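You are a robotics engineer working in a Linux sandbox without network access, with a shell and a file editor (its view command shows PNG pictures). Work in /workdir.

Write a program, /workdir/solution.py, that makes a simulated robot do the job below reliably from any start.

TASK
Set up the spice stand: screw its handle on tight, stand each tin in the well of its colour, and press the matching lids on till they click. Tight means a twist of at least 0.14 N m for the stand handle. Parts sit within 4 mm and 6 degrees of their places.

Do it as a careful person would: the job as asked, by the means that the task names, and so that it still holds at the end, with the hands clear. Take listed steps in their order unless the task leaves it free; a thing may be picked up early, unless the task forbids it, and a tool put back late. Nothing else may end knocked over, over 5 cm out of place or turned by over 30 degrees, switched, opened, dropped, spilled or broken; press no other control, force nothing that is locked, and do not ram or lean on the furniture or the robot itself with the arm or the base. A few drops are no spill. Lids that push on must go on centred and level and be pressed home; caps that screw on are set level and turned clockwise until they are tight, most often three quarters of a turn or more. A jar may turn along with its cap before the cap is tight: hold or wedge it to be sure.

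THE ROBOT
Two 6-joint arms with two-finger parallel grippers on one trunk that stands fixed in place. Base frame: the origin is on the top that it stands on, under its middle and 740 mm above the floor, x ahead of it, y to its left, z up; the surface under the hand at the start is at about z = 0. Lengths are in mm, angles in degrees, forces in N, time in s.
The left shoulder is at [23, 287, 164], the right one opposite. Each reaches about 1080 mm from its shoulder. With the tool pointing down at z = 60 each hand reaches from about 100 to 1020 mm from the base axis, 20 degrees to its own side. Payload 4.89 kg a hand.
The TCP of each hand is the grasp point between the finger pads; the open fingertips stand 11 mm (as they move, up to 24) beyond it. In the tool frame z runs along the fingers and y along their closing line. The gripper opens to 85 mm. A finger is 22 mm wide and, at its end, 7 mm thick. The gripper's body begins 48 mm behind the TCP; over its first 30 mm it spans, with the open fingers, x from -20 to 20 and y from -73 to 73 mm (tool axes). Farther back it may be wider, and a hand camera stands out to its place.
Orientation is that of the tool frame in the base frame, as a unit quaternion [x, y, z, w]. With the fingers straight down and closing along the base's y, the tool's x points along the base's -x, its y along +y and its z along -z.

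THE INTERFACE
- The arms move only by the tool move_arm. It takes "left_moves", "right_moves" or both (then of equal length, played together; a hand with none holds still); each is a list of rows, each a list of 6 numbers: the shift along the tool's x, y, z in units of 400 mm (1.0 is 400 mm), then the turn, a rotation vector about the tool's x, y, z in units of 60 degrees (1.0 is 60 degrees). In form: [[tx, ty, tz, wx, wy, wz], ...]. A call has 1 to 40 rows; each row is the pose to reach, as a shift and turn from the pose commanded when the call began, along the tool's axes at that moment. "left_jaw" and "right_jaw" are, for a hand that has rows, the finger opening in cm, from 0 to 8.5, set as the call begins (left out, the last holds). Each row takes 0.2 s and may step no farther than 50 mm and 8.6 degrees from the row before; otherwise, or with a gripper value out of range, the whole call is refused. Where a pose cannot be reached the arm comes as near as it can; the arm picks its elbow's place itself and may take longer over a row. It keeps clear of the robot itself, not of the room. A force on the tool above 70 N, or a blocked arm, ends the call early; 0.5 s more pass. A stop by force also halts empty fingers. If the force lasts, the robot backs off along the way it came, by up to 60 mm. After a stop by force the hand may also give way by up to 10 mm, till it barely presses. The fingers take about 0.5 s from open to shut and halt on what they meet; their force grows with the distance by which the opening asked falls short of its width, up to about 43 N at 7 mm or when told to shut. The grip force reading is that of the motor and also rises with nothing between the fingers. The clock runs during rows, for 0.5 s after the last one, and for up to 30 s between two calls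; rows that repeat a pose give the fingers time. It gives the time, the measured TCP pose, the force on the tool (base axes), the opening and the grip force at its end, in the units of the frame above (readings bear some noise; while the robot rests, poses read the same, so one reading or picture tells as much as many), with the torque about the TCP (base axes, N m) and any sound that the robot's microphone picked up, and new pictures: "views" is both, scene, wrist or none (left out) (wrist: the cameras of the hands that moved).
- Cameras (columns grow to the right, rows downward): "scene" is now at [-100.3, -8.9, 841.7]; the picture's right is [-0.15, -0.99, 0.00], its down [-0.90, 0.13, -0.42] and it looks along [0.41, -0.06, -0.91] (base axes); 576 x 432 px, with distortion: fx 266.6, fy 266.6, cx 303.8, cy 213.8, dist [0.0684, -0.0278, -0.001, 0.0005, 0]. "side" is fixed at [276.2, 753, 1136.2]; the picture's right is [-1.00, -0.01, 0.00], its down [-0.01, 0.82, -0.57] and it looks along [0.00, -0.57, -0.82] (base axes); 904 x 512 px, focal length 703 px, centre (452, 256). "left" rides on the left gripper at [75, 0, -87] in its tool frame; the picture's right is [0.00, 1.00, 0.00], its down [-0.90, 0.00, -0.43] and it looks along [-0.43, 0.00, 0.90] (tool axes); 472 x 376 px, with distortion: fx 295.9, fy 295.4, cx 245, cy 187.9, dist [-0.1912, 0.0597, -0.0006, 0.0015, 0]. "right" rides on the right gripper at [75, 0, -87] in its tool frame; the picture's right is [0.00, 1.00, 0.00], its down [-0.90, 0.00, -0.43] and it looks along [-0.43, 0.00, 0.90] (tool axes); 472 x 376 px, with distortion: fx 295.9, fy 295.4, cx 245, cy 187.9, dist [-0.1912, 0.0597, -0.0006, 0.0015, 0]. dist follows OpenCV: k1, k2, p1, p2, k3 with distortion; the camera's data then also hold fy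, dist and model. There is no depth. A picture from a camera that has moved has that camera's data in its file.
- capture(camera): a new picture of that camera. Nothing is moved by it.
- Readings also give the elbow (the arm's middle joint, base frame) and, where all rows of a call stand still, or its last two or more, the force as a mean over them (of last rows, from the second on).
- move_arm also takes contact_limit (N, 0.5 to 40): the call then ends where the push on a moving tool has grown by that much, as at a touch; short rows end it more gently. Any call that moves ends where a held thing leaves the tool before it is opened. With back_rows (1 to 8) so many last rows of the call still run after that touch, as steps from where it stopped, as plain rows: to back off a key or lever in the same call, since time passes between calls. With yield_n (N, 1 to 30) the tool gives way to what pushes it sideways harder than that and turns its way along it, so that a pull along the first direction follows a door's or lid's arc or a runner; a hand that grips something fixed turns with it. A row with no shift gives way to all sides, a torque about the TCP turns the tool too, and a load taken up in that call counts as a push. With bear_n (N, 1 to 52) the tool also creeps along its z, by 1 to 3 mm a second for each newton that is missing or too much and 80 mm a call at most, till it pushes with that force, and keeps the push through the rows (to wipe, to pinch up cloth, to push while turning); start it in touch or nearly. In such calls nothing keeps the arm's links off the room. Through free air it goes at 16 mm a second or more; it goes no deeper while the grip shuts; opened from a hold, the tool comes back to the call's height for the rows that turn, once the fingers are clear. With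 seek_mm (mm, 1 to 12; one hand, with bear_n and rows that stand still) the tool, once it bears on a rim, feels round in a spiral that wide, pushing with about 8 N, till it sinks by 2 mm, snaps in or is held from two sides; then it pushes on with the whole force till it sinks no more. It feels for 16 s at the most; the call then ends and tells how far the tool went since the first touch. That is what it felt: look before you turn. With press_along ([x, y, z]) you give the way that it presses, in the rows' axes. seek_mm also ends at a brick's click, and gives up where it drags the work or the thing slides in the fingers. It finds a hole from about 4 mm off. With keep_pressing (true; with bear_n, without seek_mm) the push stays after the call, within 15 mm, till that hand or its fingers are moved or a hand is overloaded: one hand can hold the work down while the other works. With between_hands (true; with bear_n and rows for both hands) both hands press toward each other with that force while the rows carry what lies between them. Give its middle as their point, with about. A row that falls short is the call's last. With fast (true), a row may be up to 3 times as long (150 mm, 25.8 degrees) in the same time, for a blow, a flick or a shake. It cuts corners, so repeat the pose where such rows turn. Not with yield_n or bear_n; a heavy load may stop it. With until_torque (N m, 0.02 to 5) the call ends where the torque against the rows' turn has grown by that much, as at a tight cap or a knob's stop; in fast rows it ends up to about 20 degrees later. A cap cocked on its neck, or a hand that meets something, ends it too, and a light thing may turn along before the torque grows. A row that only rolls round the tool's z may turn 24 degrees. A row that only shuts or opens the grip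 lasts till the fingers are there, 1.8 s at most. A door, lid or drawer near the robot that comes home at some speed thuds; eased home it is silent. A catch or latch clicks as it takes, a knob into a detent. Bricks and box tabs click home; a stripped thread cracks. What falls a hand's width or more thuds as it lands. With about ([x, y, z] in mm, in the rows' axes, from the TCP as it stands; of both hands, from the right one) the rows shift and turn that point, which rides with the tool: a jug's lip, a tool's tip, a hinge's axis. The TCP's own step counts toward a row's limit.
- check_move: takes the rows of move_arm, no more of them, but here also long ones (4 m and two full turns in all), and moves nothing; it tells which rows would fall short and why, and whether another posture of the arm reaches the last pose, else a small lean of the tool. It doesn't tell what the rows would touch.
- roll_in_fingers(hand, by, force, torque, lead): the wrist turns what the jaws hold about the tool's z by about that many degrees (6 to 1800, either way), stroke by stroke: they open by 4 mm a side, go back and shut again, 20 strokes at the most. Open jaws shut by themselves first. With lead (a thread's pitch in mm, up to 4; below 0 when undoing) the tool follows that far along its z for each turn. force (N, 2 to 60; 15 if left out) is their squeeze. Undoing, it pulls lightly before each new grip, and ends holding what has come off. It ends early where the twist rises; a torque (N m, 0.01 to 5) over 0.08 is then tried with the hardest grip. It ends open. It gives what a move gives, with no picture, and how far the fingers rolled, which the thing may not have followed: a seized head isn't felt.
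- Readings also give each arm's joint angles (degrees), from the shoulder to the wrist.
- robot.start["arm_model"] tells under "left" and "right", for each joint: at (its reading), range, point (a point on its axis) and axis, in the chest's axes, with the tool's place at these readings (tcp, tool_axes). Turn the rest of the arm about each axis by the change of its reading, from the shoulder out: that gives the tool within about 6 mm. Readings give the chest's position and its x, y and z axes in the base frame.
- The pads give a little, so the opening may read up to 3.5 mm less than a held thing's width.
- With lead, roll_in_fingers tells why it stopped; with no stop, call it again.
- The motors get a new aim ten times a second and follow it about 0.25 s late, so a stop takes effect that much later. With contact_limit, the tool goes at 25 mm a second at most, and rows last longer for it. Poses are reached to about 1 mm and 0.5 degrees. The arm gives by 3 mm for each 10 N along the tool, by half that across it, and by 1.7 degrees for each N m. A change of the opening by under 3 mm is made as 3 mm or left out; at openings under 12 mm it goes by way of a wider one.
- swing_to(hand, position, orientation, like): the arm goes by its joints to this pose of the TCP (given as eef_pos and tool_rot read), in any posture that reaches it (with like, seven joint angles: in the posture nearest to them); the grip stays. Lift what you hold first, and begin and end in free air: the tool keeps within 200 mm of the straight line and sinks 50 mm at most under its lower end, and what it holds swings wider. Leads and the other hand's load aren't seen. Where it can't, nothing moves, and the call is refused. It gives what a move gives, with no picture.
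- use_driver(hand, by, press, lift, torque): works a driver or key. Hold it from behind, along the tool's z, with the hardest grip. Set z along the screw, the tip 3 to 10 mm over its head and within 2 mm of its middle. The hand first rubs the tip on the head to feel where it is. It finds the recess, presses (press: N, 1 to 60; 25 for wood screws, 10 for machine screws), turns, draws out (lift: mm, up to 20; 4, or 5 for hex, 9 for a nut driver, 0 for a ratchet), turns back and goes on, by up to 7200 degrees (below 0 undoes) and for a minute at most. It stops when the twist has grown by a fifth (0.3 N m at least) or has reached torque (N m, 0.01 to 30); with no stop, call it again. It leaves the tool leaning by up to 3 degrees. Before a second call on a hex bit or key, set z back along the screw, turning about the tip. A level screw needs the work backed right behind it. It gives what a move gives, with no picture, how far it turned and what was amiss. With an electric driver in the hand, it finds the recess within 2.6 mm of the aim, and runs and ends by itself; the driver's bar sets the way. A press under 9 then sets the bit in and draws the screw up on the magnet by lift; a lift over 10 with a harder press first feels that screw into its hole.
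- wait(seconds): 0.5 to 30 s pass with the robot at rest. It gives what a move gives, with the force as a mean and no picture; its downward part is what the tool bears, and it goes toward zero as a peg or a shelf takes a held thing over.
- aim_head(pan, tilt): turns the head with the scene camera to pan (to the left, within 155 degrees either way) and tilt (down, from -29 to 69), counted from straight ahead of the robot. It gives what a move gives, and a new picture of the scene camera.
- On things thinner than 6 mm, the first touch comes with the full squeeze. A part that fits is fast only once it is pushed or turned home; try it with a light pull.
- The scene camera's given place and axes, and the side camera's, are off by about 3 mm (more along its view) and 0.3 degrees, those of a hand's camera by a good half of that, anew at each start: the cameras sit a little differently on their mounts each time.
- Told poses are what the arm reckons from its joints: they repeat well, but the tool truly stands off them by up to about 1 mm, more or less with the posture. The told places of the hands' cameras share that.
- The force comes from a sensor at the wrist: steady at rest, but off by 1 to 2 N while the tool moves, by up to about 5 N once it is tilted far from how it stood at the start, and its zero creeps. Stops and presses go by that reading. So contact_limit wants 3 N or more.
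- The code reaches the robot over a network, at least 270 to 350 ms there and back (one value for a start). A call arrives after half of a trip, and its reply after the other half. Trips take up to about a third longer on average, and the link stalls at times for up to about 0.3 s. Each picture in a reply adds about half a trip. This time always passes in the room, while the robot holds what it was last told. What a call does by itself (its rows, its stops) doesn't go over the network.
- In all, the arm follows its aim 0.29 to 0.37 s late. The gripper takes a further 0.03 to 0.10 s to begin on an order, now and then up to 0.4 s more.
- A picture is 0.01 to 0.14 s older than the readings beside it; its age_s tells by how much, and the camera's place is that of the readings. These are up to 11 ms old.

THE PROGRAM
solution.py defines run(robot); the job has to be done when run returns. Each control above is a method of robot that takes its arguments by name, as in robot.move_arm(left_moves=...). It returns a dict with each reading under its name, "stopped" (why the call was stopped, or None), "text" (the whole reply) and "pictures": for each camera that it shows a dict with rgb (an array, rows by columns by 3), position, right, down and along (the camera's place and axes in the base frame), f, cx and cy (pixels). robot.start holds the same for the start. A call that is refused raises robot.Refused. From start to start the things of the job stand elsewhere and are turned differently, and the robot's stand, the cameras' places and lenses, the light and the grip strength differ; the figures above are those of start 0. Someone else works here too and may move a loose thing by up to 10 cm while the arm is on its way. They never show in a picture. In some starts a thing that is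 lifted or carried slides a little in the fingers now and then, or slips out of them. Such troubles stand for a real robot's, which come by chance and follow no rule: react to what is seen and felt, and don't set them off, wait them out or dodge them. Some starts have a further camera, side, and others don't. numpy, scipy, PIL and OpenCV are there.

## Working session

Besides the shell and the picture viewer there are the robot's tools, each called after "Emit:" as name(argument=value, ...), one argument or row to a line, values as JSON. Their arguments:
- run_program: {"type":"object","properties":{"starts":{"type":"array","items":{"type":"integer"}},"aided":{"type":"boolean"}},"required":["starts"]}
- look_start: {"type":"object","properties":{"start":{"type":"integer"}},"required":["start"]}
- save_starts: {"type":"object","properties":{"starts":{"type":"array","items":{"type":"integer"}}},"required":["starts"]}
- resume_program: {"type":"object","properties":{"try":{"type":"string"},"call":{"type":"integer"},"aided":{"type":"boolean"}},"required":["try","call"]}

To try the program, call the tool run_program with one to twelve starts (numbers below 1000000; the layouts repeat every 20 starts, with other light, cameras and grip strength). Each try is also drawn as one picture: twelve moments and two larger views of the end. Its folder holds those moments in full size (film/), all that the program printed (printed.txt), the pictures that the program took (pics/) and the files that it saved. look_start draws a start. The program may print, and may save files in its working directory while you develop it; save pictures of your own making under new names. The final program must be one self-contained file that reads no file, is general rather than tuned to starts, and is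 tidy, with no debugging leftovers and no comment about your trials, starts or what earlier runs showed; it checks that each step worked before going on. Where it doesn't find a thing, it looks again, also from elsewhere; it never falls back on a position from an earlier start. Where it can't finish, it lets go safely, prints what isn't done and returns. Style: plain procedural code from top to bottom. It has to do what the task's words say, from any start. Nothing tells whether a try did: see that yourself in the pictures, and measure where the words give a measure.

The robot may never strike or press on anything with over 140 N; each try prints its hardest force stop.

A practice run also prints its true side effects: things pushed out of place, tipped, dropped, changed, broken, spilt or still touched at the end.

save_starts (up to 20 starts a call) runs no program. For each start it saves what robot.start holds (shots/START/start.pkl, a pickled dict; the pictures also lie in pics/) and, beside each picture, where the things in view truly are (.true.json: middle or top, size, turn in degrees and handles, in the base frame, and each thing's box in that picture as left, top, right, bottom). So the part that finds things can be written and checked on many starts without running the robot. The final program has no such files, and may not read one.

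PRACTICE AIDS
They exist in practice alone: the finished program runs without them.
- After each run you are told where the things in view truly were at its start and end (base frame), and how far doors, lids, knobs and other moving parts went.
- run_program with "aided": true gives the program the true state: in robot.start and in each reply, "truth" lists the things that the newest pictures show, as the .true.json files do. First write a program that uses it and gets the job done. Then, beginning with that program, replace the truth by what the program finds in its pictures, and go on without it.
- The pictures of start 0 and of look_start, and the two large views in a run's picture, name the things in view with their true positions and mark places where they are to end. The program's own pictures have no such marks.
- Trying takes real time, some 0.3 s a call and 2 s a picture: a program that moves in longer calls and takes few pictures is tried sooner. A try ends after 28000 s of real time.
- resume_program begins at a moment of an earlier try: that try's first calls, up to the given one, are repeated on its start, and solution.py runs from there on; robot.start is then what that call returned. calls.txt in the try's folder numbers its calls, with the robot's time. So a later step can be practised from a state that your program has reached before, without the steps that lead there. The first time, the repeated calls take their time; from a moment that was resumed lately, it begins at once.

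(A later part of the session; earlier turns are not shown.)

```bash
cd /workdir && cat src/35_find.py
```

```text
# ---------------------------------------------------------------- finding things

def grid(xs, ys):
    x, y = np.meshgrid(xs, ys, indexing='ij')
    return np.stack([x, y, 0 * x], -1).reshape(-1, 3).astype(float)


def softened(views, blur):
    """The views with their edges smeared over about so many mm of the table."""
    return [dict(view, edges=cv2.GaussianBlur(view['edges'] * view['clear'][..., None], (0, 0),
                                              blur * view['focal'][0] / view['pose'][2, 3])) for view in views]


def agreement(thing, views, shifts, step):
    """For each shift of the thing: the length of its lines that edges bear out, and the length in view."""
    borne, seen = np.zeros((2, len(shifts)))
    for view in views:
        points, across, length = lines_of(thing, view, step)
        pixels = project(view, points)
        nx, ny = unit(project(view, points + across) - pixels).T
        if np.abs(shifts).max() < 50:
            slope = project(view, thing['at'] + np.eye(3)) - project(view, thing['at'])
            pixels = pixels + (shifts @ slope)[:, None]
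        else:
            pixels = project(view, points + shifts[:, None])
        clear = sample(view['clear'], pixels) * length
        edges = sample(view['edges'], pixels)
        borne += dot(clear, edges[..., 0] * (nx * nx - ny * ny) + edges[..., 1] * 2 * nx * ny)
        seen += clear.sum(-1)
    return borne, seen


def support(thing, views):
    """The share of the thing's lines that edges bear out, and the length of line in view."""
    borne, seen = agreement(thing, views, np.zeros((1, 3)), 3)
    return borne[0] / max(seen[0], 1), seen[0]


def sweep_for(thing, views, shifts, yaws, blur):
    """The best of these shifts and turns of a thing that stands flat."""
    soft = softened(views, blur)
    scores = [agreement(dict(thing, yaw=yaw), soft, shifts, 4 * blur)[0] for yaw in yaws]
    best, k = np.unravel_index(np.argmax(scores), np.shape(scores))
    return dict(thing, at=thing['at'] + shifts[k], yaw=yaws[best])


def find_flat(kind, at, views, reach_x, reach_y, yaws):
    """Find the board, the leaflet or the stand within reach of a place."""
    thing = {'kind': kind, 'at': np.array(at, float), 'axis': Z, 'yaw': 0.0}
    thing = sweep_for(thing, views, grid(np.arange(-reach_x, reach_x + 1, 8), np.arange(-reach_y, reach_y + 1, 8)), yaws, 6)
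    near = np.arange(-12, 13, 3)
    thing = sweep_for(thing, views, grid(near, near), thing['yaw'] + np.linspace(-1, 1, 7) * (yaws[1] - yaws[0]), 2.5)
    return fit(thing, views, STANDING)


def rim_points(part):
    ring = heading(np.arange(0, 360, 7.5))
    return apply(pose_of(part), np.vstack([ring * r + Z * h for h, r in OUTLINE[part['kind']]]))


def rest_heights(job, part, shifts):
    """How far the part has to rise at each shift to rest on the table or the board."""
    points = rim_points(part)[::1 if len(shifts) == 1 else 3] + shifts[:, None]
    return (ground(job, points) - points[..., 2]).max(-1)


def ways_to_lie(kind):
    rings = {'tin': ((0, 360, 360), (18, 360, 45), (90, 180, 15)), 'lid': ((0, 360, 360), (20, 360, 45)),
             'handle': ((0, 360, 360), (90, 360, 10))}[kind]
    return [heading(yaw) * np.sin(np.radians(tilt)) + Z * np.cos(np.radians(tilt))
            for tilt, span, step in rings for yaw in range(0, span, step)]


def levelled(job, part):
    """The part standing or lying level on the ground, whichever it is nearer to."""
    upright = abs(part['axis'][2]) > 0.7
    axis = Z * np.sign(part['axis'][2]) if upright else unit(part['axis'] * [1, 1, 0])
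    height = HEIGHT[part['kind']] / 2 if upright else RADIUS[part['kind']] - (part['kind'] == 'handle')
    centre = middle(part) * [1, 1, 0] + Z * (ground(job, middle(part)) + height)
    return dict(part, at=centre - axis * HEIGHT[part['kind']] / 2, axis=axis)


def settle(job, part, views):
    """Fit a loose part: as level, as leaning on the board's edge, or, if the pictures clearly show that, any way."""
    leaning = loose = fit(part, views, LOOSE)
    level = fit(levelled(job, loose), views, STANDING)
    choices = [(0.15, level), (0, loose)]
    if abs(gap_to_board(job['board'], middle(loose))) < 50:
        for _ in range(3):
            leaning = dict(leaning, at=leaning['at'] + Z * rest_heights(job, leaning, np.zeros((1, 3))))
            leaning = fit(leaning, views, RESTING, (3, 2))
        points = rim_points(leaning)
        if points[:, 2].min() < 3 and (points[gap_to_board(job['board'], points) < 1, 2] < BOARD_TOP + 3).any():
            choices.append((0.16, leaning))
    return max(choices, key=lambda choice: choice[0] + support(choice[1], views)[0])[1]


def try_kind(job, kind, spot, views, soft):
    """The pose near this spot in which a part of this kind suits the pictures best."""
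    near = np.arange(-12, 13) * 3.0 if kind == 'handle' else np.arange(-7, 8) * 3.0
    shifts, guesses = grid(near, near), []
    for axis in ways_to_lie(kind):
        part = {'kind': kind, 'at': spot - axis * HEIGHT[kind] / 2, 'axis': axis}
        part['at'] = part['at'] + Z * rest_heights(job, part, shifts[:1] * 0)[0]
        if abs(gap_to_board(job['board'], spot)) < 70 or level_gap(spot, job['stand']['at']) < STAND_RADIUS + 50:
            shifts[:, 2] = rest_heights(job, part, shifts * [1, 1, 0])
        elif 0.5 < axis[2] < 1:
            continue
        borne, seen = agreement(part, soft, shifts, 6)
        score = borne - 0.15 * seen
        guesses.append((score.max(), dict(part, at=part['at'] + shifts[score.argmax()])))
    best = [part for _, part in sorted(guesses, key=lambda guess: -guess[0])[:2]]
    if kind == 'handle':
        best += [reversed_part(part) for part in best if part['axis'][2] < 0.5]
    return max((settle(job, part, views) for part in best), key=lambda part: evidence(part, views))


def unlike(rgb, tint):
    """How far a colour lies from a tint, in units of the usual spread; nothing if it wasn't seen."""
    if rgb is None:
        return 0.0
    light = rgb.mean()
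    own = np.log(light + 1e-3), (rgb[0] - rgb[1]) / (light + 0.15), (rgb[1] - rgb[2]) / (light + 0.15)
    return np.linalg.norm((np.array(own) - tint) / TINT_SPREAD)


def likeness(part, views):
    """How well the pictures bear out the part, and the length of its lines in view. The handle's brass foot counts too."""
    share, seen = support(part, views)
    foot = side_colour(part, views, (2, 3.5, 5)) if part['kind'] == 'handle' else None
    return share if foot is None else share + 0.1 * np.clip(2.6 - unlike(foot, BRASS), -1.2, 1), seen


def evidence(part, views):
    share, seen = likeness(part, views)
    return (share - 0.22) * seen


def on_the_table(job, views, known):
    """The views with the leaflet, the stand and the known parts blanked out."""
    leaflet = np.array([(x, y, z) for x, z in ((0, 0), (LEAFLET_LEAN, LEAFLET_TOP), (LEAFLET_DEPTH, 0)) for y in (-LEAFLET_HALF, LEAFLET_HALF)])
    leaflet = apply(pose_of(job['leaflet']), straight_lines(leaflet[[0, 1, 3, 2, 0, 4, 2, 3, 5, 1]], 30)[0])
    stand = job['stand']['at'] + np.vstack([heading(np.arange(0, 360, 10)) * STAND_RADIUS + Z * z for z in (0, 22)])
    views = [clear_of(view, known) for view in views]
    for view in views:
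        cover(view, view['clear'], leaflet, 4)
        cover(view, view['clear'], stand, 3)
    return views


def plan_map(job, views, layer, height):
    """The mean over the views of a layer of their pictures, laid out over the table; also the cells' places."""
    cells = job['board']['at'] + grid(np.arange(-360, 340, CELL), np.arange(-760, 760, CELL)).reshape(700 // CELL, -1, 3)
    total, count = 0, 0
    for view in views:
        pixels = project(view, cells + height * Z)
        clear = sample(view['clear'], pixels)
        total, count = total + clear * sample(layer(view).astype(np.float32), pixels), count + clear
    return (total / (count + 0.3)).astype(np.float32), cells


def disc(radius):
    return cv2.getStructuringElement(cv2.MORPH_ELLIPSE, (2 * round(radius / CELL) + 1,) * 2)


def greenness(view):
    rgb = cv2.GaussianBlur(view['rgb'], (0, 0), 1) / view['white']
    return rgb[..., 1] > 1.12 * rgb[..., 0]


def find_cloth(job, views):
    """The napkin, as upright rods to keep clear of."""
    green, cells = plan_map(job, views, greenness, 15)
    area = cv2.morphologyEx(((green > 0.35) & (gap_to_board(job['board'], cells) > 0)).astype(np.uint8), cv2.MORPH_CLOSE, disc(16))
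    _, labels, stats, _ = cv2.connectedComponentsWithStats(area)
    area = area * (stats[labels, cv2.CC_STAT_AREA] * CELL ** 2 > 6000)
    depth, rods = cv2.distanceTransform(area, cv2.DIST_L2, 5) * CELL, []
    while depth.max() > 6:
        at, radius = cells.reshape(-1, 3)[depth.argmax()], depth.max()
        rods.append(rod(at, at + Z * min(20 + 1.5 * radius, 80), radius + 2))
        depth[np.linalg.norm(cells - at, axis=-1) < radius + 8] = 0
    return rods


def busyness(view):
    """How much the edges differ from the grain of the surface around them."""
    clear = view['clear'].astype(np.float32)
    grain = cv2.blur(view['edges'] * clear[..., None], (61, 61)) / (cv2.blur(clear, (61, 61))[..., None] + 1e-3)
    return np.linalg.norm(cv2.GaussianBlur(view['edges'], (0, 0), 1.5) - grain, axis=-1) ** 2


def find_parts(job, views):
    """The parts that lie about, apart from the known ones."""
    views = on_the_table(job, views, job['parts'].values())
    bare = [dict(view, clear=view['clear'].copy()) for view in views]
    for view in bare:
        outline = project(view, lines_of(job['board'], view, 20)[0]).clip(-2000, 2000)
        cv2.polylines(view['clear'], [outline.round().astype(np.int32)], True, 0, int(7000 / view['pose'][2, 3] / 2) + 4)
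    busy, cells = plan_map(job, bare, busyness, 20)
    if job['clutter']:
        busy[gap_to_rods(cells + 10 * Z, np.array(job['clutter'])) < 14] = 0
    found, misses = [], 0
    while misses < 10:
        level = cv2.filter2D(busy, -1, disc(32) / disc(32).sum())
        spot = cells.reshape(-1, 3)[level.argmax()]
        if level.max() < 0.025:
            break
        near = sorted(views, key=lambda view: -glimpse(view, spot))[:4]
        near = [view for view in near if glimpse(view, spot) > 0]
        soft = softened(near, 1.8)
        part = max((try_kind(job, kind, spot, near, soft) for kind in HEIGHT), key=lambda part: evidence(part, near))
        busy[np.linalg.norm(cells - spot, axis=-1) < 22] = 0
        share, seen = likeness(part, near)
        if share > 0.35 and seen > 110 * min(len(views), 2):
            found.append(part)
            busy[gap_to_rods(cells + middle(part)[2] * Z, np.array(part_rods(part))) < 20] = 0
            views = [clear_of(view, [part]) for view in views]
        else:
            misses += 1
    return found


def find_on_stand(job, name, views):
    """Look for a part that has fallen onto the stand. Returns whether it is there."""
    kind, near = kind_of(name), np.arange(-105, 106, 42)
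    views = [clear_of(view, [part for part in job['parts'].values() if part['kind'] == kind]) for view in views]
    soft, found = softened(views, 1.8), []
    for spot in job['stand']['at'] * [1, 1, 0] + grid(near, near):
        part = try_kind(job, kind, spot, views, soft)
        share, seen = likeness(part, views)
        sunk = rest_heights(job, part, np.zeros((1, 3)))[0]
        if share > 0.45 and seen > 150 * len(views) and -5 < sunk < 16 and has_colour(part, name, views):
            found.append(part)
    if found:
        job['parts'][name] = right_way_round(max(found, key=lambda part: evidence(part, views)), name, views)
    return bool(found)


def glimpse(view, spot):
    """How well the view shows the surroundings of a spot."""
    points = spot + 20 * Z + np.vstack([heading(np.arange(0, 360, 30)) * r for r in (10, 35)])
    return sample(view['clear'], project(view, points)[None]).mean() / np.linalg.norm(spot - view['pose'][:3, 3])


def board_white(job, view):
    """The board's colour in this view, to judge other colours by."""
    points = apply(pose_of(job['board']), grid(np.arange(-140, 141, 14), np.arange(-340, 341, 14)) + BOARD_TOP * Z)
    pixels = project(view, points)[None]
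    colours = sample(view['rgb'], pixels)[sample(view['clear'], pixels) > 0]
    colours = colours[(colours.min(-1) > 0.7 * colours.max(-1)) & (colours.max(-1) > 90)]
    return np.median(colours, 0) if len(colours) > 20 else job['white'][view['hand']]


def unhidden(job, views, part):
    """The views with the known parts blanked out that are nearer to the camera than this one."""
    others = [other for other in job['parts'].values() if np.linalg.norm(middle(other) - middle(part)) > 12]
    return [clear_of(view, [other for other in others if np.linalg.norm(middle(other) - view['pose'][:3, 3])
                            < np.linalg.norm(middle(part) - view['pose'][:3, 3])]) for view in views]


def colour_costs(part, views):
    """For each colour, how unlike it a tin or a lid looks."""
    face = face_colour(top_of(part), part['axis'], views)
    if part['kind'] == 'lid':
        face = face_colour(part['at'], -part['axis'], views) if face is None else face
        return np.array([unlike(face, PAINT[colour]) for colour in COLOURS])
    band = side_colour(part, views, (19, 23, 27, 31, 35))
    weight = 1.0 if band is None else 0.4 * (part['axis'][2] > 0.7)
    return np.array([unlike(band, PAINT[colour]) + weight * unlike(face, SPICE[colour]) for colour in COLOURS]) / (weight + (band is not None))


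def has_colour(part, name, views):
    if part['kind'] == 'handle':
        return True
    costs = colour_costs(part, views)
    return costs[COLOURS.index(name.split()[0])] < costs.min() + 2


def right_way_round(part, name, views):
    """The tin with its top at the end that shows spice rather than steel."""
    if part['kind'] != 'tin':
        return part
    spicy = []
    for at, normal in ((top_of(part), part['axis']), (part['at'], -part['axis'])):
        face = face_colour(at, normal, views)
        spicy.append(min(unlike(face, tint) for tint in STEEL) - unlike(face, SPICE[name.split()[0]]))
    return reversed_part(part) if spicy[1] - spicy[0] > (1.2 if part['axis'][2] > 0.7 else 0.3) else part


def name_parts(job, views, found, names):
    """Enter the found parts under those of the names that suit them best."""
    costs = np.full((len(found), len(names)), 99.0)
    for k, part in enumerate(found):
        mine = unhidden(job, views, part)
        colours = colour_costs(part, mine) if part['kind'] != 'handle' else None
        for j, name in enumerate(names):
            if kind_of(name) == part['kind']:
                costs[k, j] = 0 if colours is None else colours[COLOURS.index(name.split()[0])]
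                costs[k, j] += 8 * max(0.5 - likeness(part, mine)[0], 0) + (name in job['parts'])
    for k, j in zip(*linear_sum_assignment(np.minimum(costs, 4.5))):
        if costs[k, j] < 4.5:
            job['parts'][names[j]] = right_way_round(found[k], names[j], views)


def take_stock(job, views):
    """Forget the loose parts that are no longer where they were, and look for those that are missing."""
    unsure = []
    for name in NAMES:
        part = job['parts'].get(name)
        if name in job['placed'] or name == job['held']:
            continue
        if part is not None:
            mine = unhidden(job, views, part)
            share, seen = likeness(part, mine)
            if seen > 120 and share < 0.33:
                job['parts'][name] = settle(job, part, mine)
                if likeness(job['parts'][name], mine)[0] < 0.3:
                    del job['parts'][name]
        if name not in job['parts'] or seen < 120:
            unsure.append(name)
    if any(name not in job['parts'] for name in unsure):
        name_parts(job, views, find_parts(job, views), unsure)


def find_stand(job, views, near, reach):
    """The stand, turned so that its wells have the colours that are seen."""
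    stand = find_flat('stand', near, views, reach, reach, np.arange(0, 60, 12.0))
    floors = [face_colour(well(stand, colour), Z, views) for colour in COLOURS]
    costs = [sum(unlike(floors[(k + turns) % 6], PAINT[colour]) for k, colour in enumerate(COLOURS)) for turns in range(6)]
    return dict(stand, yaw=stand['yaw'] - 60 * int(np.argmin(costs)))


def follow_stand(job, stand):
    """Note the stand's new place; what is on it has gone with it."""
    motion = pose_of(stand) @ np.linalg.inv(pose_of(job['stand']))
    job['stand'] = stand
    for name in job['placed']:
        job['parts'][name] = moved(motion, job['parts'][name])


def in_hand(view, part):
    """The pose of a held part, which may have slid or swivelled between the pads."""
    tool, near = view['tool'], np.arange(-12, 12.1, 1.5)
    shifts = grid(near, near)[:, [0, 2, 1]] @ tool[:3, :3].T
    soft = [dict(view, edges=cv2.GaussianBlur(view['edges'], (0, 0), 2))]
    guesses = []
    for swivel in range(-20, 21, 5):
        guess = moved(tool @ turn(Y, swivel) @ np.linalg.inv(tool), part)
        score = agreement(guess, soft, shifts, 4)[0]
        guesses.append((score.max(), dict(guess, at=guess['at'] + shifts[score.argmax()])))
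    slid = fit(max(guesses, key=lambda guess: guess[0])[1], [view], (4, 1, 4, 0.3, 6, 0.3), axes=tool)
    steady = fit(part, [view], (2, 1, 0.15, 0.15, 0.2, 0.2), axes=tool)
    doubt = 0.08 + 0.003 * angle(slid['axis'], steady['axis'])
    return slid if support(slid, [view])[0] > support(steady, [view])[0] + doubt else steady
```

```bash
cd /workdir && cat src/40_plan.py
```

```text
# ---------------------------------------------------------------- choosing poses

def ranked(job, hands, stages, cost, skip=()):
    """Candidates, best first, as (hand, where the other arm waits, number). Each stage is (poses, opening)."""
    found = []
    for rank, hand in enumerate(hands):
        roll = np.abs(joints_for(hand, stages[0][0]) - joints_for(hand, tool_pose(job, hand)))[:, 5]
        for spot in range(len(PARKING[hand])):
            room = np.full(len(cost), 15.0)
            for poses, opening in stages:
                alive = np.flatnonzero(room > 0)
                room[alive] = np.minimum(room[alive], clearance(job, hand, poses[alive], opening, skip, parking_pose(OTHER[hand], spot)))
            score = room - cost - np.nan_to_num(roll) - 5 * rank - 2 * (spot > 0)
            found += [(score[k], hand, spot, k) for k in np.flatnonzero(room > 0)]
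            if room.max() >= 15:
                break
        if found and max(found)[0] > 10:
            break
    return [entry[1:] for entry in sorted(found, reverse=True)]


def hands_for(at):
    return ('left', 'right') if at[1] > 0 else ('right', 'left')


def park(job, hand, spot=0):
    return travel(job, hand, parking_pose(hand, spot))


def make_way(job, hand, spot):
    """Send the other arm to its waiting place; this hand steps back first if it is in the way."""
    return park(job, OTHER[hand], spot) or (park(job, hand) and park(job, OTHER[hand], spot))


def go_to_best(job, choices, poses, opening=None):
    """Go to the pose of the best choice that can be got to. Returns its hand and number, or None."""
    loaded = job['held']
    for hand, spot, k in choices[:6]:
        if make_way(job, hand, spot) and travel(job, hand, poses[k], opening):
            return hand, k
        if loaded and not holds(job, hand):
            break
    return None


def grip_width(kind, slant):
    height = (GRIP_ON_TOP[kind] if slant == 0 else GRIP_ASKEW[kind])[0]
    return 2 * np.interp(height, *OUTLINE[kind].T)


def grasps(part, slant):
    """Tool poses that hold the part, the tool slanted from the part's axis with the camera toward its top."""
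    kind = part['kind']
    height, beyond = GRIP_ON_TOP[kind] if slant == 0 else GRIP_ASKEW[kind]
    grip = shift(Z * height) @ turn(Y, 180 + slant) @ shift(Z * (beyond - fingertip(grip_width(kind, slant))))
    return frame(part['at'], part['axis']) @ turn(Z, np.arange(0, 360, 10.0)) @ grip


def plan_grasp(job, name, part, slant, hands, near=None):
    """The grasps of a part, the jaws' opening for them, and the choices among them; near is a pose to keep to."""
    poses = grasps(part if part['axis'][2] > -0.7 else reversed_part(part), slant)
    cost = 25 * np.abs(poses[:, 2, 1]) + 99 * (poses[:, 2, 2] > -0.4)
    if near is not None:
        cost += np.linalg.norm(difference(near, poses)[1], axis=1) / 5
    width = grip_width(part['kind'], slant)
    for opening in (width + 18, width + 10):
        stages = [(poses, opening), (poses, width), (poses @ shift(-25 * Z), opening), (poses @ shift(-75 * Z), opening)]
        choices = [choice for choice in ranked(job, hands, stages, cost, [name]) if cost[choice[2]] < 99]
        if choices:
            break
    return poses, opening, choices


def slants_for(part):
    """The slants at which to take a part that can't be taken from its top, the handiest first."""
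    return (60, 67, 75, 90, 105) if abs(part['axis'][2]) < 0.7 else (60, 45, 30)


def free_spots(job, size, near):
    """Level places with room for something of this radius, the handiest first."""
    spots = grid(np.arange(150, 600, 25), np.arange(-575, 576, 25))
    spots[:, 2] = ground(job, spots)
    things = fixed_rods(job) + stand_rods(job) + [r for part in job['parts'].values() for r in part_rods(part)]
    things += [rod(SHOULDER * [1, side, 0], SHOULDER * [1, side, 1], 170) for side in SIDE.values()]
    room = np.minimum(gap_to_rods(spots + 15 * Z, np.array(things)), gap_to_leaflet(job['leaflet'], spots)) - size
    edge = gap_to_board(job['board'], spots)
    cost = np.linalg.norm(spots - near, axis=1) / 12 - np.minimum(room, 80) / 2.5 + 12 * (edge > 0)
    good = np.flatnonzero((room > 22) & (np.abs(edge) > size + 6) & (in_plan(job['board'], spots)[:, 0] < 250))
    return spots[good[np.argsort(cost[good])]]


def placings(load, at, lying=False):
    """Tool poses that put the held part at this place, upright or lying, turned every way."""
    tool = np.linalg.inv(frame(load['at'], load['axis']))
    if lying:
        tools = shift([-HEIGHT[load['kind']] / 2, 0, RADIUS[load['kind']]]) @ turn(Y, 90) @ turn(Z, [0, 180]) @ tool
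        tool = tools[np.argmin(tools[:, 2, 2])]
    return shift(at) @ turn(Z, np.arange(0, 360, 10.0)) @ tool


def plan_set_down(job, hand, lying):
    """Poses and choices for setting the held part down where it can then be taken from its top, or toward it."""
    load, opening = job['load'][hand], opening_of(job, hand)
    size = np.hypot(RADIUS[load['kind']], HEIGHT[load['kind']] / 2 * lying)
    for spot in free_spots(job, size, tool_pose(job, hand)[:3, 3])[:40]:
        poses = placings(load, spot, lying)
        stages = [(poses, opening + 16), (shift(25 * Z) @ poses, opening), (poses @ shift(-60 * Z), opening + 16)]
        choices = ranked(job, [hand], stages, np.zeros(len(poses)))
        later = dict(job, load=dict.fromkeys(SIDE))
        for rank, choice in enumerate(choices[:6 if lying else 1]):
            if plan_grasp(later, job['held'], moved(poses[choice[2]], load), 60 * lying, hands_for(spot))[2]:
                return poses, [choice] if lying else choices
    return None, []


def camera_pose(at, yaw, pitch):
    """The tool pose that has the camera at this place, leaning from straight down by the pitch."""
    return shift(at) @ turn(Z, yaw) @ turn(Y, 180 + CAMERA_LEAN - pitch) @ shift(-CAMERA_AT)
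```

```bash
cd /workdir && cat src/50_work.py
```

```text
# ---------------------------------------------------------------- looking about

def look(job, hand):
    view = view_of(job, hand, job['robot'].capture(camera=hand)['pictures'][hand])
    view['white'] = job['white'][hand] = board_white(job, view)
    return view


def look_past_load(job, hand):
    """A view with whatever the hand holds measured afresh and blanked out."""
    view = look(job, hand)
    if not holds(job, hand):
        return view
    tool = tool_pose(job, hand)
    part = in_hand(view, moved(tool, job['load'][hand]))
    job['load'][hand] = moved(np.linalg.inv(tool), part)
    return clear_of(view, [part])


def look_down_on(job, hands, spot, height):
    """A view of a spot from above, or None if no hand can get there."""
    poses = []
    for pitch in (0, 20, 35):
        for yaw in range(-180, 180, 30):
            poses.append(camera_pose(spot + height * Z - height * np.tan(np.radians(pitch)) * heading(yaw) * 0.6, yaw, pitch))
    poses = np.array(poses)
    arrived = go_to_best(job, ranked(job, hands, [(poses, 85)], np.repeat([0.0, 1, 3], 12)), poses)
    return arrived and look_past_load(job, arrived[0])


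def survey(job):
    """Find the board, the leaflet and the stand, calibrate both cameras, and find the parts. Returns whether that worked."""
    for hand in SIDE:
        start = tool_pose(job, hand)
        slide(job, hand, shift([min(410 - start[0, 3], 0), 0, 300 - start[2, 3]]) @ start)
    views = []
    for offset in ((0, 0, 0), (-50, 60, -30)):
        for hand, side in SIDE.items():
            make_way(job, hand, 0)
            for x, y, z, pitch in OVERVIEWS:
                if travel(job, hand, camera_pose(np.add((x, y, z), offset) * (1, side, 1), 0, pitch)):
                    views.append(look(job, hand))
        board = find_flat('board', (340, 0, 0), views, 96, 160, np.arange(-8, 9, 2.0))
        for view in views:
            view['white'] = board_white(dict(job, board=board), view)
        stand = find_stand(job, views, board['at'] + BOARD_TOP * Z, 136)
        if min(support(board, views)[0], support(stand, views)[0]) > 0.4:
            break
    else:
        return False
    job.update(board=board, stand=stand)
    job['leaflet'] = dict(find_flat('leaflet', board['at'] + 188 * X, views, 16, 160, np.arange(-9, 10, 3.0)), half=LEAFLET_HALF)
    for hand in ('right', 'left'):
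        close = [view for view in views if view['hand'] == hand][-1:]
        make_way(job, hand, 0)
        for yaw in (-90, 0, 90):
            if travel(job, hand, shift(stand['at'] + 155 * Z) @ turn(Z, yaw) @ turn(Y, 180) @ shift(10 * X)):
                close.append(look(job, hand))
        job['stand'] = calibrate(job, hand, close)
    for view in views:
        view['pose'] = view['told'] @ job['mount'][view['hand']]
    job['board'] = fit(board, views, STANDING)
    job['clutter'] = find_cloth(job, on_the_table(job, views, []))
    take_stock(job, views)
    return True


def search(job, name, near):
    """Look for a part: round about a place first, then on the stand, then all over the table. Returns whether it was found."""
    stand = job['stand']['at']
    spots = sorted(grid((180, 400, 560), np.arange(-560, 561, 225)) + stand * Y, key=lambda spot: level_gap(spot, near))
    for spot in [near * [1, 1, 0], stand] + spots:
        places = [(spot, 330), (spot - 70 * np.sign(spot[1]) * Y, 300)][:1 if any(spot is other for other in spots) else 2]
        views = [view for view in (look_down_on(job, hands_for(spot), *place) for place in places) if view]
        if views:
            check_stand(job, views)
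            take_stock(job, views)
        if name in job['parts'] or (views and level_gap(spot, stand) < STAND_RADIUS + 50 and find_on_stand(job, name, views)):
            return True
    return False


def check_stand(job, views):
    """Measure the stand again if it is in view; find it anew if it has moved. Returns whether it was seen."""
    bare = [clear_of(view, job['parts'].values()) for view in views]
    stand = fit(job['stand'], bare, (3, 3, 0.01, 0.001, 0.001, 3))
    share, seen = support(stand, bare)
    if seen < 300:
        return False
    if share < 0.3:
        stand = find_stand(job, views, job['stand']['at'], 120)
        if support(stand, views)[0] < 0.3:
            return False
    follow_stand(job, stand)
    return True


def examine(job, name, views):
    """Measure a loose part from close by. If the last view doesn't show it, it is forgotten. Returns whether it was there."""
    known = job['parts'].pop(name)
    mine = unhidden(job, views, known)
    last = mine[-1:]
    afresh = try_kind(job, known['kind'], middle(known) * [1, 1, 0], last, softened(last, 1.8))
    if known['kind'] != 'handle' and afresh['axis'] @ known['axis'] < 0:
        afresh = reversed_part(afresh)
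    part = max((settle(job, known, last), afresh), key=lambda part: evidence(part, last))
    share, seen = likeness(part, last)
    if share < 0.35 or seen < 60 or not has_colour(part, name, last):
        return False
    if len(views) > 1 and np.linalg.norm(middle(part) - middle(known)) < 4:
        part = max((settle(job, guess, mine) for guess in (known, part)), key=lambda part: evidence(part, mine))
    job['parts'][name] = right_way_round(part, name, last)
    return True


# ---------------------------------------------------------------- taking and setting down

def holds(job, hand):
    """Whether the hand still holds its part; if that has slipped out, note where."""
    if job['load'][hand] is not None and opening_of(job, hand) < job['width'] - 4:
        job['last'][job['held']] = middle(moved(tool_pose(job, hand), job['load'][hand]))
        job['load'][hand], job['held'] = None, None
    return job['load'][hand] is not None


def let_go(job, hand, spare):
    """Open the jaws on the held part and note where it stands."""
    if holds(job, hand):
        part = job['parts'][job['held']] = moved(tool_pose(job, hand), job['load'][hand])
        job['last'][job['held']] = middle(part)
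        job['load'][hand], job['held'] = None, None
        set_jaw(job, hand, job['width'] + spare)


def back_off(job, hand, distance):
    slide(job, hand, tool_pose(job, hand) @ shift(-distance * Z))


def pick(job, name, slant):
    """Take a part at this slant, measuring it twice on the way down, and lift it. Returns the hand that holds it, or None."""
    hands, near = hands_for(job['parts'][name]['at']), None
    for _ in range(4):
        poses, opening, choices = plan_grasp(job, name, job['parts'][name], slant, hands, near)
        arrived = go_to_best(job, choices, poses @ shift(-75 * Z), opening)
        if not arrived:
            return None
        hand, near, views = arrived[0], poses[arrived[1]], []
        for height in (38, 0):
            views.append(look(job, hand))
            before = job['parts'][name]
            examine(job, name, views)
            take_stock(job, views[-1:])
            part = job['parts'].get(name)
            same = part is not None and angle(part['axis'], before['axis']) < 45
            poses, opening, choices = plan_grasp(job, name, part, slant, [hand], near) if same else (None, 0, [])
            way, spin = difference(near, poses[choices[0][2]]) if choices else (np.inf * Z, Z)
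            if np.linalg.norm(way) > 12 or np.linalg.norm(spin) > 25:
                break
            near = poses[choices[0][2]]
            if height == 0:
                return grip(job, hand, name, near, opening, grip_width(kind_of(name), slant))
            way_in = [*line(tool_pose(job, hand), near @ shift(-65 * Z)), near @ shift(-height * Z)]
            if move(job, hand, way_in, opening):
                break
        if len(views) > 1:
            back_off(job, hand, 40)
        if not same:
            return None
    return None


def grip(job, hand, name, grasp, opening, width):
    """Go down round the part, shut the jaws and lift it. Returns the hand if it holds the part."""
    slide(job, hand, grasp @ shift(-34 * Z), opening=opening)
    slide(job, hand, grasp, 5, contact_limit=5)
    if np.linalg.norm(difference(tool_pose(job, hand), grasp)[0]) < 3.5:
        set_jaw(job, hand, 0)
        if abs(opening_of(job, hand) - width) < 3.5:
            load = moved(np.linalg.inv(tool_pose(job, hand)), job['parts'].pop(name))
            axis = unit(load['axis'] * [1, 0, 1])
            load.update(at=middle(load) * [1, 0, 1] - axis * HEIGHT[load['kind']] / 2, axis=axis)
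            load.pop('sunk', None)
            job['load'][hand], job['held'], job['width'] = load, name, opening_of(job, hand)
            slide(job, hand, shift(30 * Z) @ tool_pose(job, hand))
            if not holds(job, hand):
                return None
            look_past_load(job, hand)
            return hand
        set_jaw(job, hand, opening)
    back_off(job, hand, 60)
    return None


def carried_to(job, hand, at):
    """The pose, nearest to the present one, in which the held part stands upright at this place."""
    tool = tool_pose(job, hand)
    part = moved(tool, job['load'][hand])
    return shift(at) @ turn(unit(np.cross(part['axis'], Z)), angle(part['axis'], Z)) @ shift(-part['at']) @ tool


def set_down(job, hand):
    """Set the held part down on a free spot: upright if the hand can do that, else lying."""
    for lying in (False, True, False):
        poses, choices = plan_set_down(job, hand, lying) if holds(job, hand) else (None, [])
        arrived = go_to_best(job, choices, shift(25 * Z) @ poses) if choices else None
        if arrived and holds(job, hand):
            goal = poses[arrived[1]]
            spot = moved(goal, job['load'][hand])['at']
            look_past_load(job, hand)
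            if not lying:
                goal = carried_to(job, hand, spot)
                slide(job, hand, shift(20 * Z) @ goal)
            if not slide(job, hand, shift(6 * Z) @ goal, 5, contact_limit=4):
                slide(job, hand, shift(-6 * Z) @ goal, 1, contact_limit=3)
            break
    else:
        if holds(job, hand):
            slide(job, hand, shift(-tool_pose(job, hand)[2, 3] * Z) @ tool_pose(job, hand), 3, contact_limit=4)
    if holds(job, hand):
        let_go(job, hand, 14)
        back_off(job, hand, 60)


def slant_for(job, name, tried=()):
    """The handiest slant at which the part can be taken, or None."""
    part = job['parts'][name]
    slants = [s for s in (0,) * bool(part['axis'][2] > 0.7) + slants_for(part) if s not in tried]
    return next((s for s in slants if plan_grasp(job, name, part, s, hands_for(part['at']))[2]), None)


def make_room(job, name):
    """Move a loose part away that lies close to this one. If there is none, allow the fingers nearer to the soft napkin."""
    gaps = {other: level_gap(middle(part), middle(job['parts'][name])) for other, part in job['parts'].items()}
    for other in sorted(gaps, key=gaps.get)[1:]:
        slant = slant_for(job, other) if gaps[other] < 80 and other not in job['placed'] else None
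        if slant is not None:
            hand = pick(job, other, slant)
            if hand:
                set_down(job, hand)
            return
    job['clutter'] = [r - np.array([0, 0, 5, 0, 0, 0, 0, 7, 0]) for r in job['clutter'] if r[7] > 7]


def fetch(job, name):
    """Get the part into a hand, held from its top; find it and stand it up first if need be. Returns the hand, or None."""
    failures = []
    for _ in range(10):
        if name not in job['parts']:
            failures = []
            if not search(job, name, job['last'].get(name, job['stand']['at'])):
                return None
        job['last'][name] = middle(job['parts'][name])
        slant = slant_for(job, name, [s for s in failures if failures.count(s) > 1])
        if slant is None:
            make_room(job, name)
            failures = []
            continue
        hand = pick(job, name, slant)
        if hand and slant == 0:
            return hand
        failures = [] if hand else failures + [slant]
        if hand:
            set_down(job, hand)
    return None


# ---------------------------------------------------------------- putting together

def tin_for(name):
    return name.replace('lid', 'tin')


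def seat_of(job, name):
    """Where the part's foot comes to rest: on the well's floor, round its tin, or on the start of the stud's thread."""
    if name == 'handle':
        return job['stand']['at'] + (STUD_HEIGHT - ENTRY['handle']) * Z
    colour, kind = name.split()
    return well(job['stand'], colour) if kind == 'tin' else top_of(job['parts'][tin_for(name)]) - ENTRY['lid'] * Z


def measure_seat(job, name, views):
    """Measure the stand, and for a lid its tin. Returns whether the seat was seen."""
    stand_seen = check_stand(job, views)
    if kind_of(name) != 'lid':
        return stand_seen
    tin = job['parts'][tin_for(name)]
    mine = unhidden(job, views, tin)
    tin = fit(tin, mine, SEATED)
    share, seen = support(tin, mine)
    if share < 0.35 or seen < 50:
        return False
    job['parts'][tin_for(name)] = tin
    return True


def bring_over(job, hand, name):
    """Carry the part to above its seat and look at both. Returns that view, or None."""
    entry = ENTRY[kind_of(name)]
    for _ in range(4):
        seat, load = seat_of(job, name), job['load'][hand]
        poses = placings(load, seat)
        stages = [(shift(rise * Z) @ poses, job['width'] + 12) for rise in (0, 25, entry + 55)]
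        choices = ranked(job, [hand], stages, np.zeros(len(poses)), ['stand', tin_for(name)])
        arrived = go_to_best(job, choices, stages[-1][0])
        if not holds(job, hand) or not arrived:
            return None
        view = look_past_load(job, hand)
        if not measure_seat(job, name, [view]):
            wide = look_down_on(job, [hand], job['stand']['at'], 330)
            if not holds(job, hand) or not wide or not check_stand(job, [wide]):
                return None
        elif np.linalg.norm(seat_of(job, name) - seat) < 5 and angle(load['axis'], job['load'][hand]['axis']) < 5:
            return view
    return None


def short_of_seat(job, hand, name):
    return (moved(tool_pose(job, hand), job['load'][hand])['at'] - seat_of(job, name))[2]


def feel_round(job, hand):
    """Bear lightly on the rim and go round in a small spiral, so that the held part slips in."""
    steps = np.arange(32)
    radii = np.clip(np.minimum((steps - 4) * 0.22, (31 - steps) * 0.7), 0, 2.6)
    move(job, hand, tool_pose(job, hand) @ shift(heading(steps * 50) * radii[:, None]), bear_n=3)


def insert(job, hand, name):
    """Line the part up and lower it gently onto its seat. Returns whether it got there."""
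    entry = ENTRY[kind_of(name)]
    for _ in range(4):
        above = bring_over(job, hand, name)
        if not above:
            return False
        slide(job, hand, carried_to(job, hand, seat_of(job, name) + (entry + 10) * Z))
        if not holds(job, hand):
            return False
        seat = seat_of(job, name)
        if not measure_seat(job, name, [above, look_past_load(job, hand)]) or level_gap(seat, seat_of(job, name)) > 5:
            continue
        goal = carried_to(job, hand, seat_of(job, name))
        slide(job, hand, shift((entry + 2.5) * Z) @ goal)
        if kind_of(name) != 'lid' and holds(job, hand):
            slide(job, hand, shift(-4 * Z) @ goal, 1, contact_limit=3)
        if holds(job, hand) and short_of_seat(job, hand, name) > 4:
            feel_round(job, hand)
        if not holds(job, hand):
            return False
        if -3 < short_of_seat(job, hand, name) < 4.5:
            return True
        slide(job, hand, shift(20 * Z) @ tool_pose(job, hand))
        if not holds(job, hand):
            return False
    return False


def twist_on(job, hand):
    """The torque, in N m, with which the hand turns its load clockwise."""
    return job['now'][hand + '_moment'][2]


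def screw_tight(job, hand):
    """Turn the handle home and then tighten it with the hardest grip. Returns whether the twist got high enough."""
    for _ in range(8):
        job['now'] = job['robot'].roll_in_fingers(hand=hand, by=240, force=20, torque=0.2, lead=PITCH)
        if job['now']['stopped']:
            break
    set_jaw(job, hand, 0)
    twists = []
    for _ in range(20):
        move(job, hand, [tool_pose(job, hand) @ turn(Z, 3)] * 3)
        twists.append(twist_on(job, hand))
        if len(twists) > 1 and np.mean(twists[-2:]) > TIGHT:
            return True
    return False


def press_down(job, hand, depth, force):
    """Press straight down with this force and ease off again. Returns whether a click was heard."""
    start = tool_pose(job, hand)
    slide(job, hand, shift(-depth * Z) @ start, 1, contact_limit=force)
    return 'snap' in job['heard'] or 'click' in job['heard']


def press_with_fingertips(job, hand, lid):
    """Press a lid that sits level on its tin home with the shut fingers. Returns whether it clicked."""
    above = shift(top_of(lid) + (fingertip(0) + 4) * Z)
    above[:3, :3] = tool_pose(job, hand)[:3, :3]
    set_jaw(job, hand, 0)
    slide(job, hand, above)
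    clicked = press_down(job, hand, 24, 38)
    slide(job, hand, shift(60 * Z) @ above)
    return clicked


def in_place(job, name, views):
    """Measure a part that was put on the stand. Returns whether it is seen to sit where it belongs."""
    part = job['parts'][name]
    mine = unhidden(job, views, part)
    level = fit(part, mine, SEATED)
    share = support(level, mine)[0]
    if share < max(0.3, support(fit(part, mine, LOOSE), mine)[0] - 0.15) or np.linalg.norm(level['at'] - part['at']) > 4:
        return False
    job['parts'][name] = level
    return True


def put_on(job, hand, name):
    """Fit the held part to the stand. Returns whether it is seen to be in place, and tight or clicked home."""
    job['heard'] = ''
    if not insert(job, hand, name):
        set_down(job, hand)
        return False
    seat, kind = seat_of(job, name), kind_of(name)
    fast = kind == 'tin' or (press_down(job, hand, 11, 24) if kind == 'lid' else screw_tight(job, hand))
    let_go(job, hand, 11)
    job['parts'][name] = {'kind': kind, 'at': seat - THREAD * Z * (kind == 'handle'), 'axis': Z}
    if kind == 'tin':
        job['parts'][name]['sunk'] = ENTRY['tin']
    slide(job, hand, shift(70 * Z) @ tool_pose(job, hand))
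    views = [look(job, hand)]
    job['placed'].add(name)
    check_stand(job, views)
    if not in_place(job, name, views):
        job['placed'].remove(name)
        return False
    return fast or (kind == 'lid' and press_with_fingertips(job, hand, job['parts'][name]))


def next_part(job, done, tries):
    """The first part in the task's order that can still be fitted, or None."""
    return next((name for name in NAMES if name not in job['placed'] and tries.count(name) < 4
                 and (kind_of(name) != 'lid' or tin_for(name) in done)), None)


def run(robot):
    job = {'robot': robot, 'now': robot.start, 'heard': '', 'parts': {}, 'last': {}, 'placed': set(), 'clutter': [],
           'held': None, 'width': 0.0, 'load': dict.fromkeys(SIDE), 'stand': None,
           'board': {'kind': 'board', 'at': np.array([310.0, 0, 0]), 'axis': Z, 'yaw': 0.0},
           'leaflet': {'at': np.array([470.0, 0, 0]), 'yaw': 0.0, 'half': 400},
           'mount': {hand: np.eye(4) for hand in SIDE}, 'white': {hand: np.full(3, 190.0) for hand in SIDE}}
    done, tries = [], []
    name = survey(job) and 'handle'
    while name:
        hand = fetch(job, name)
        tries += [name] * (1 if hand else 2)
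        if hand and put_on(job, hand, name):
            done.append(name)
        name = next_part(job, done, tries)
    for hand in SIDE:
        park(job, hand)
    print('Not done: ' + ', '.join(name for name in NAMES if name not in done) if len(done) < len(NAMES) else 'All done.')
```

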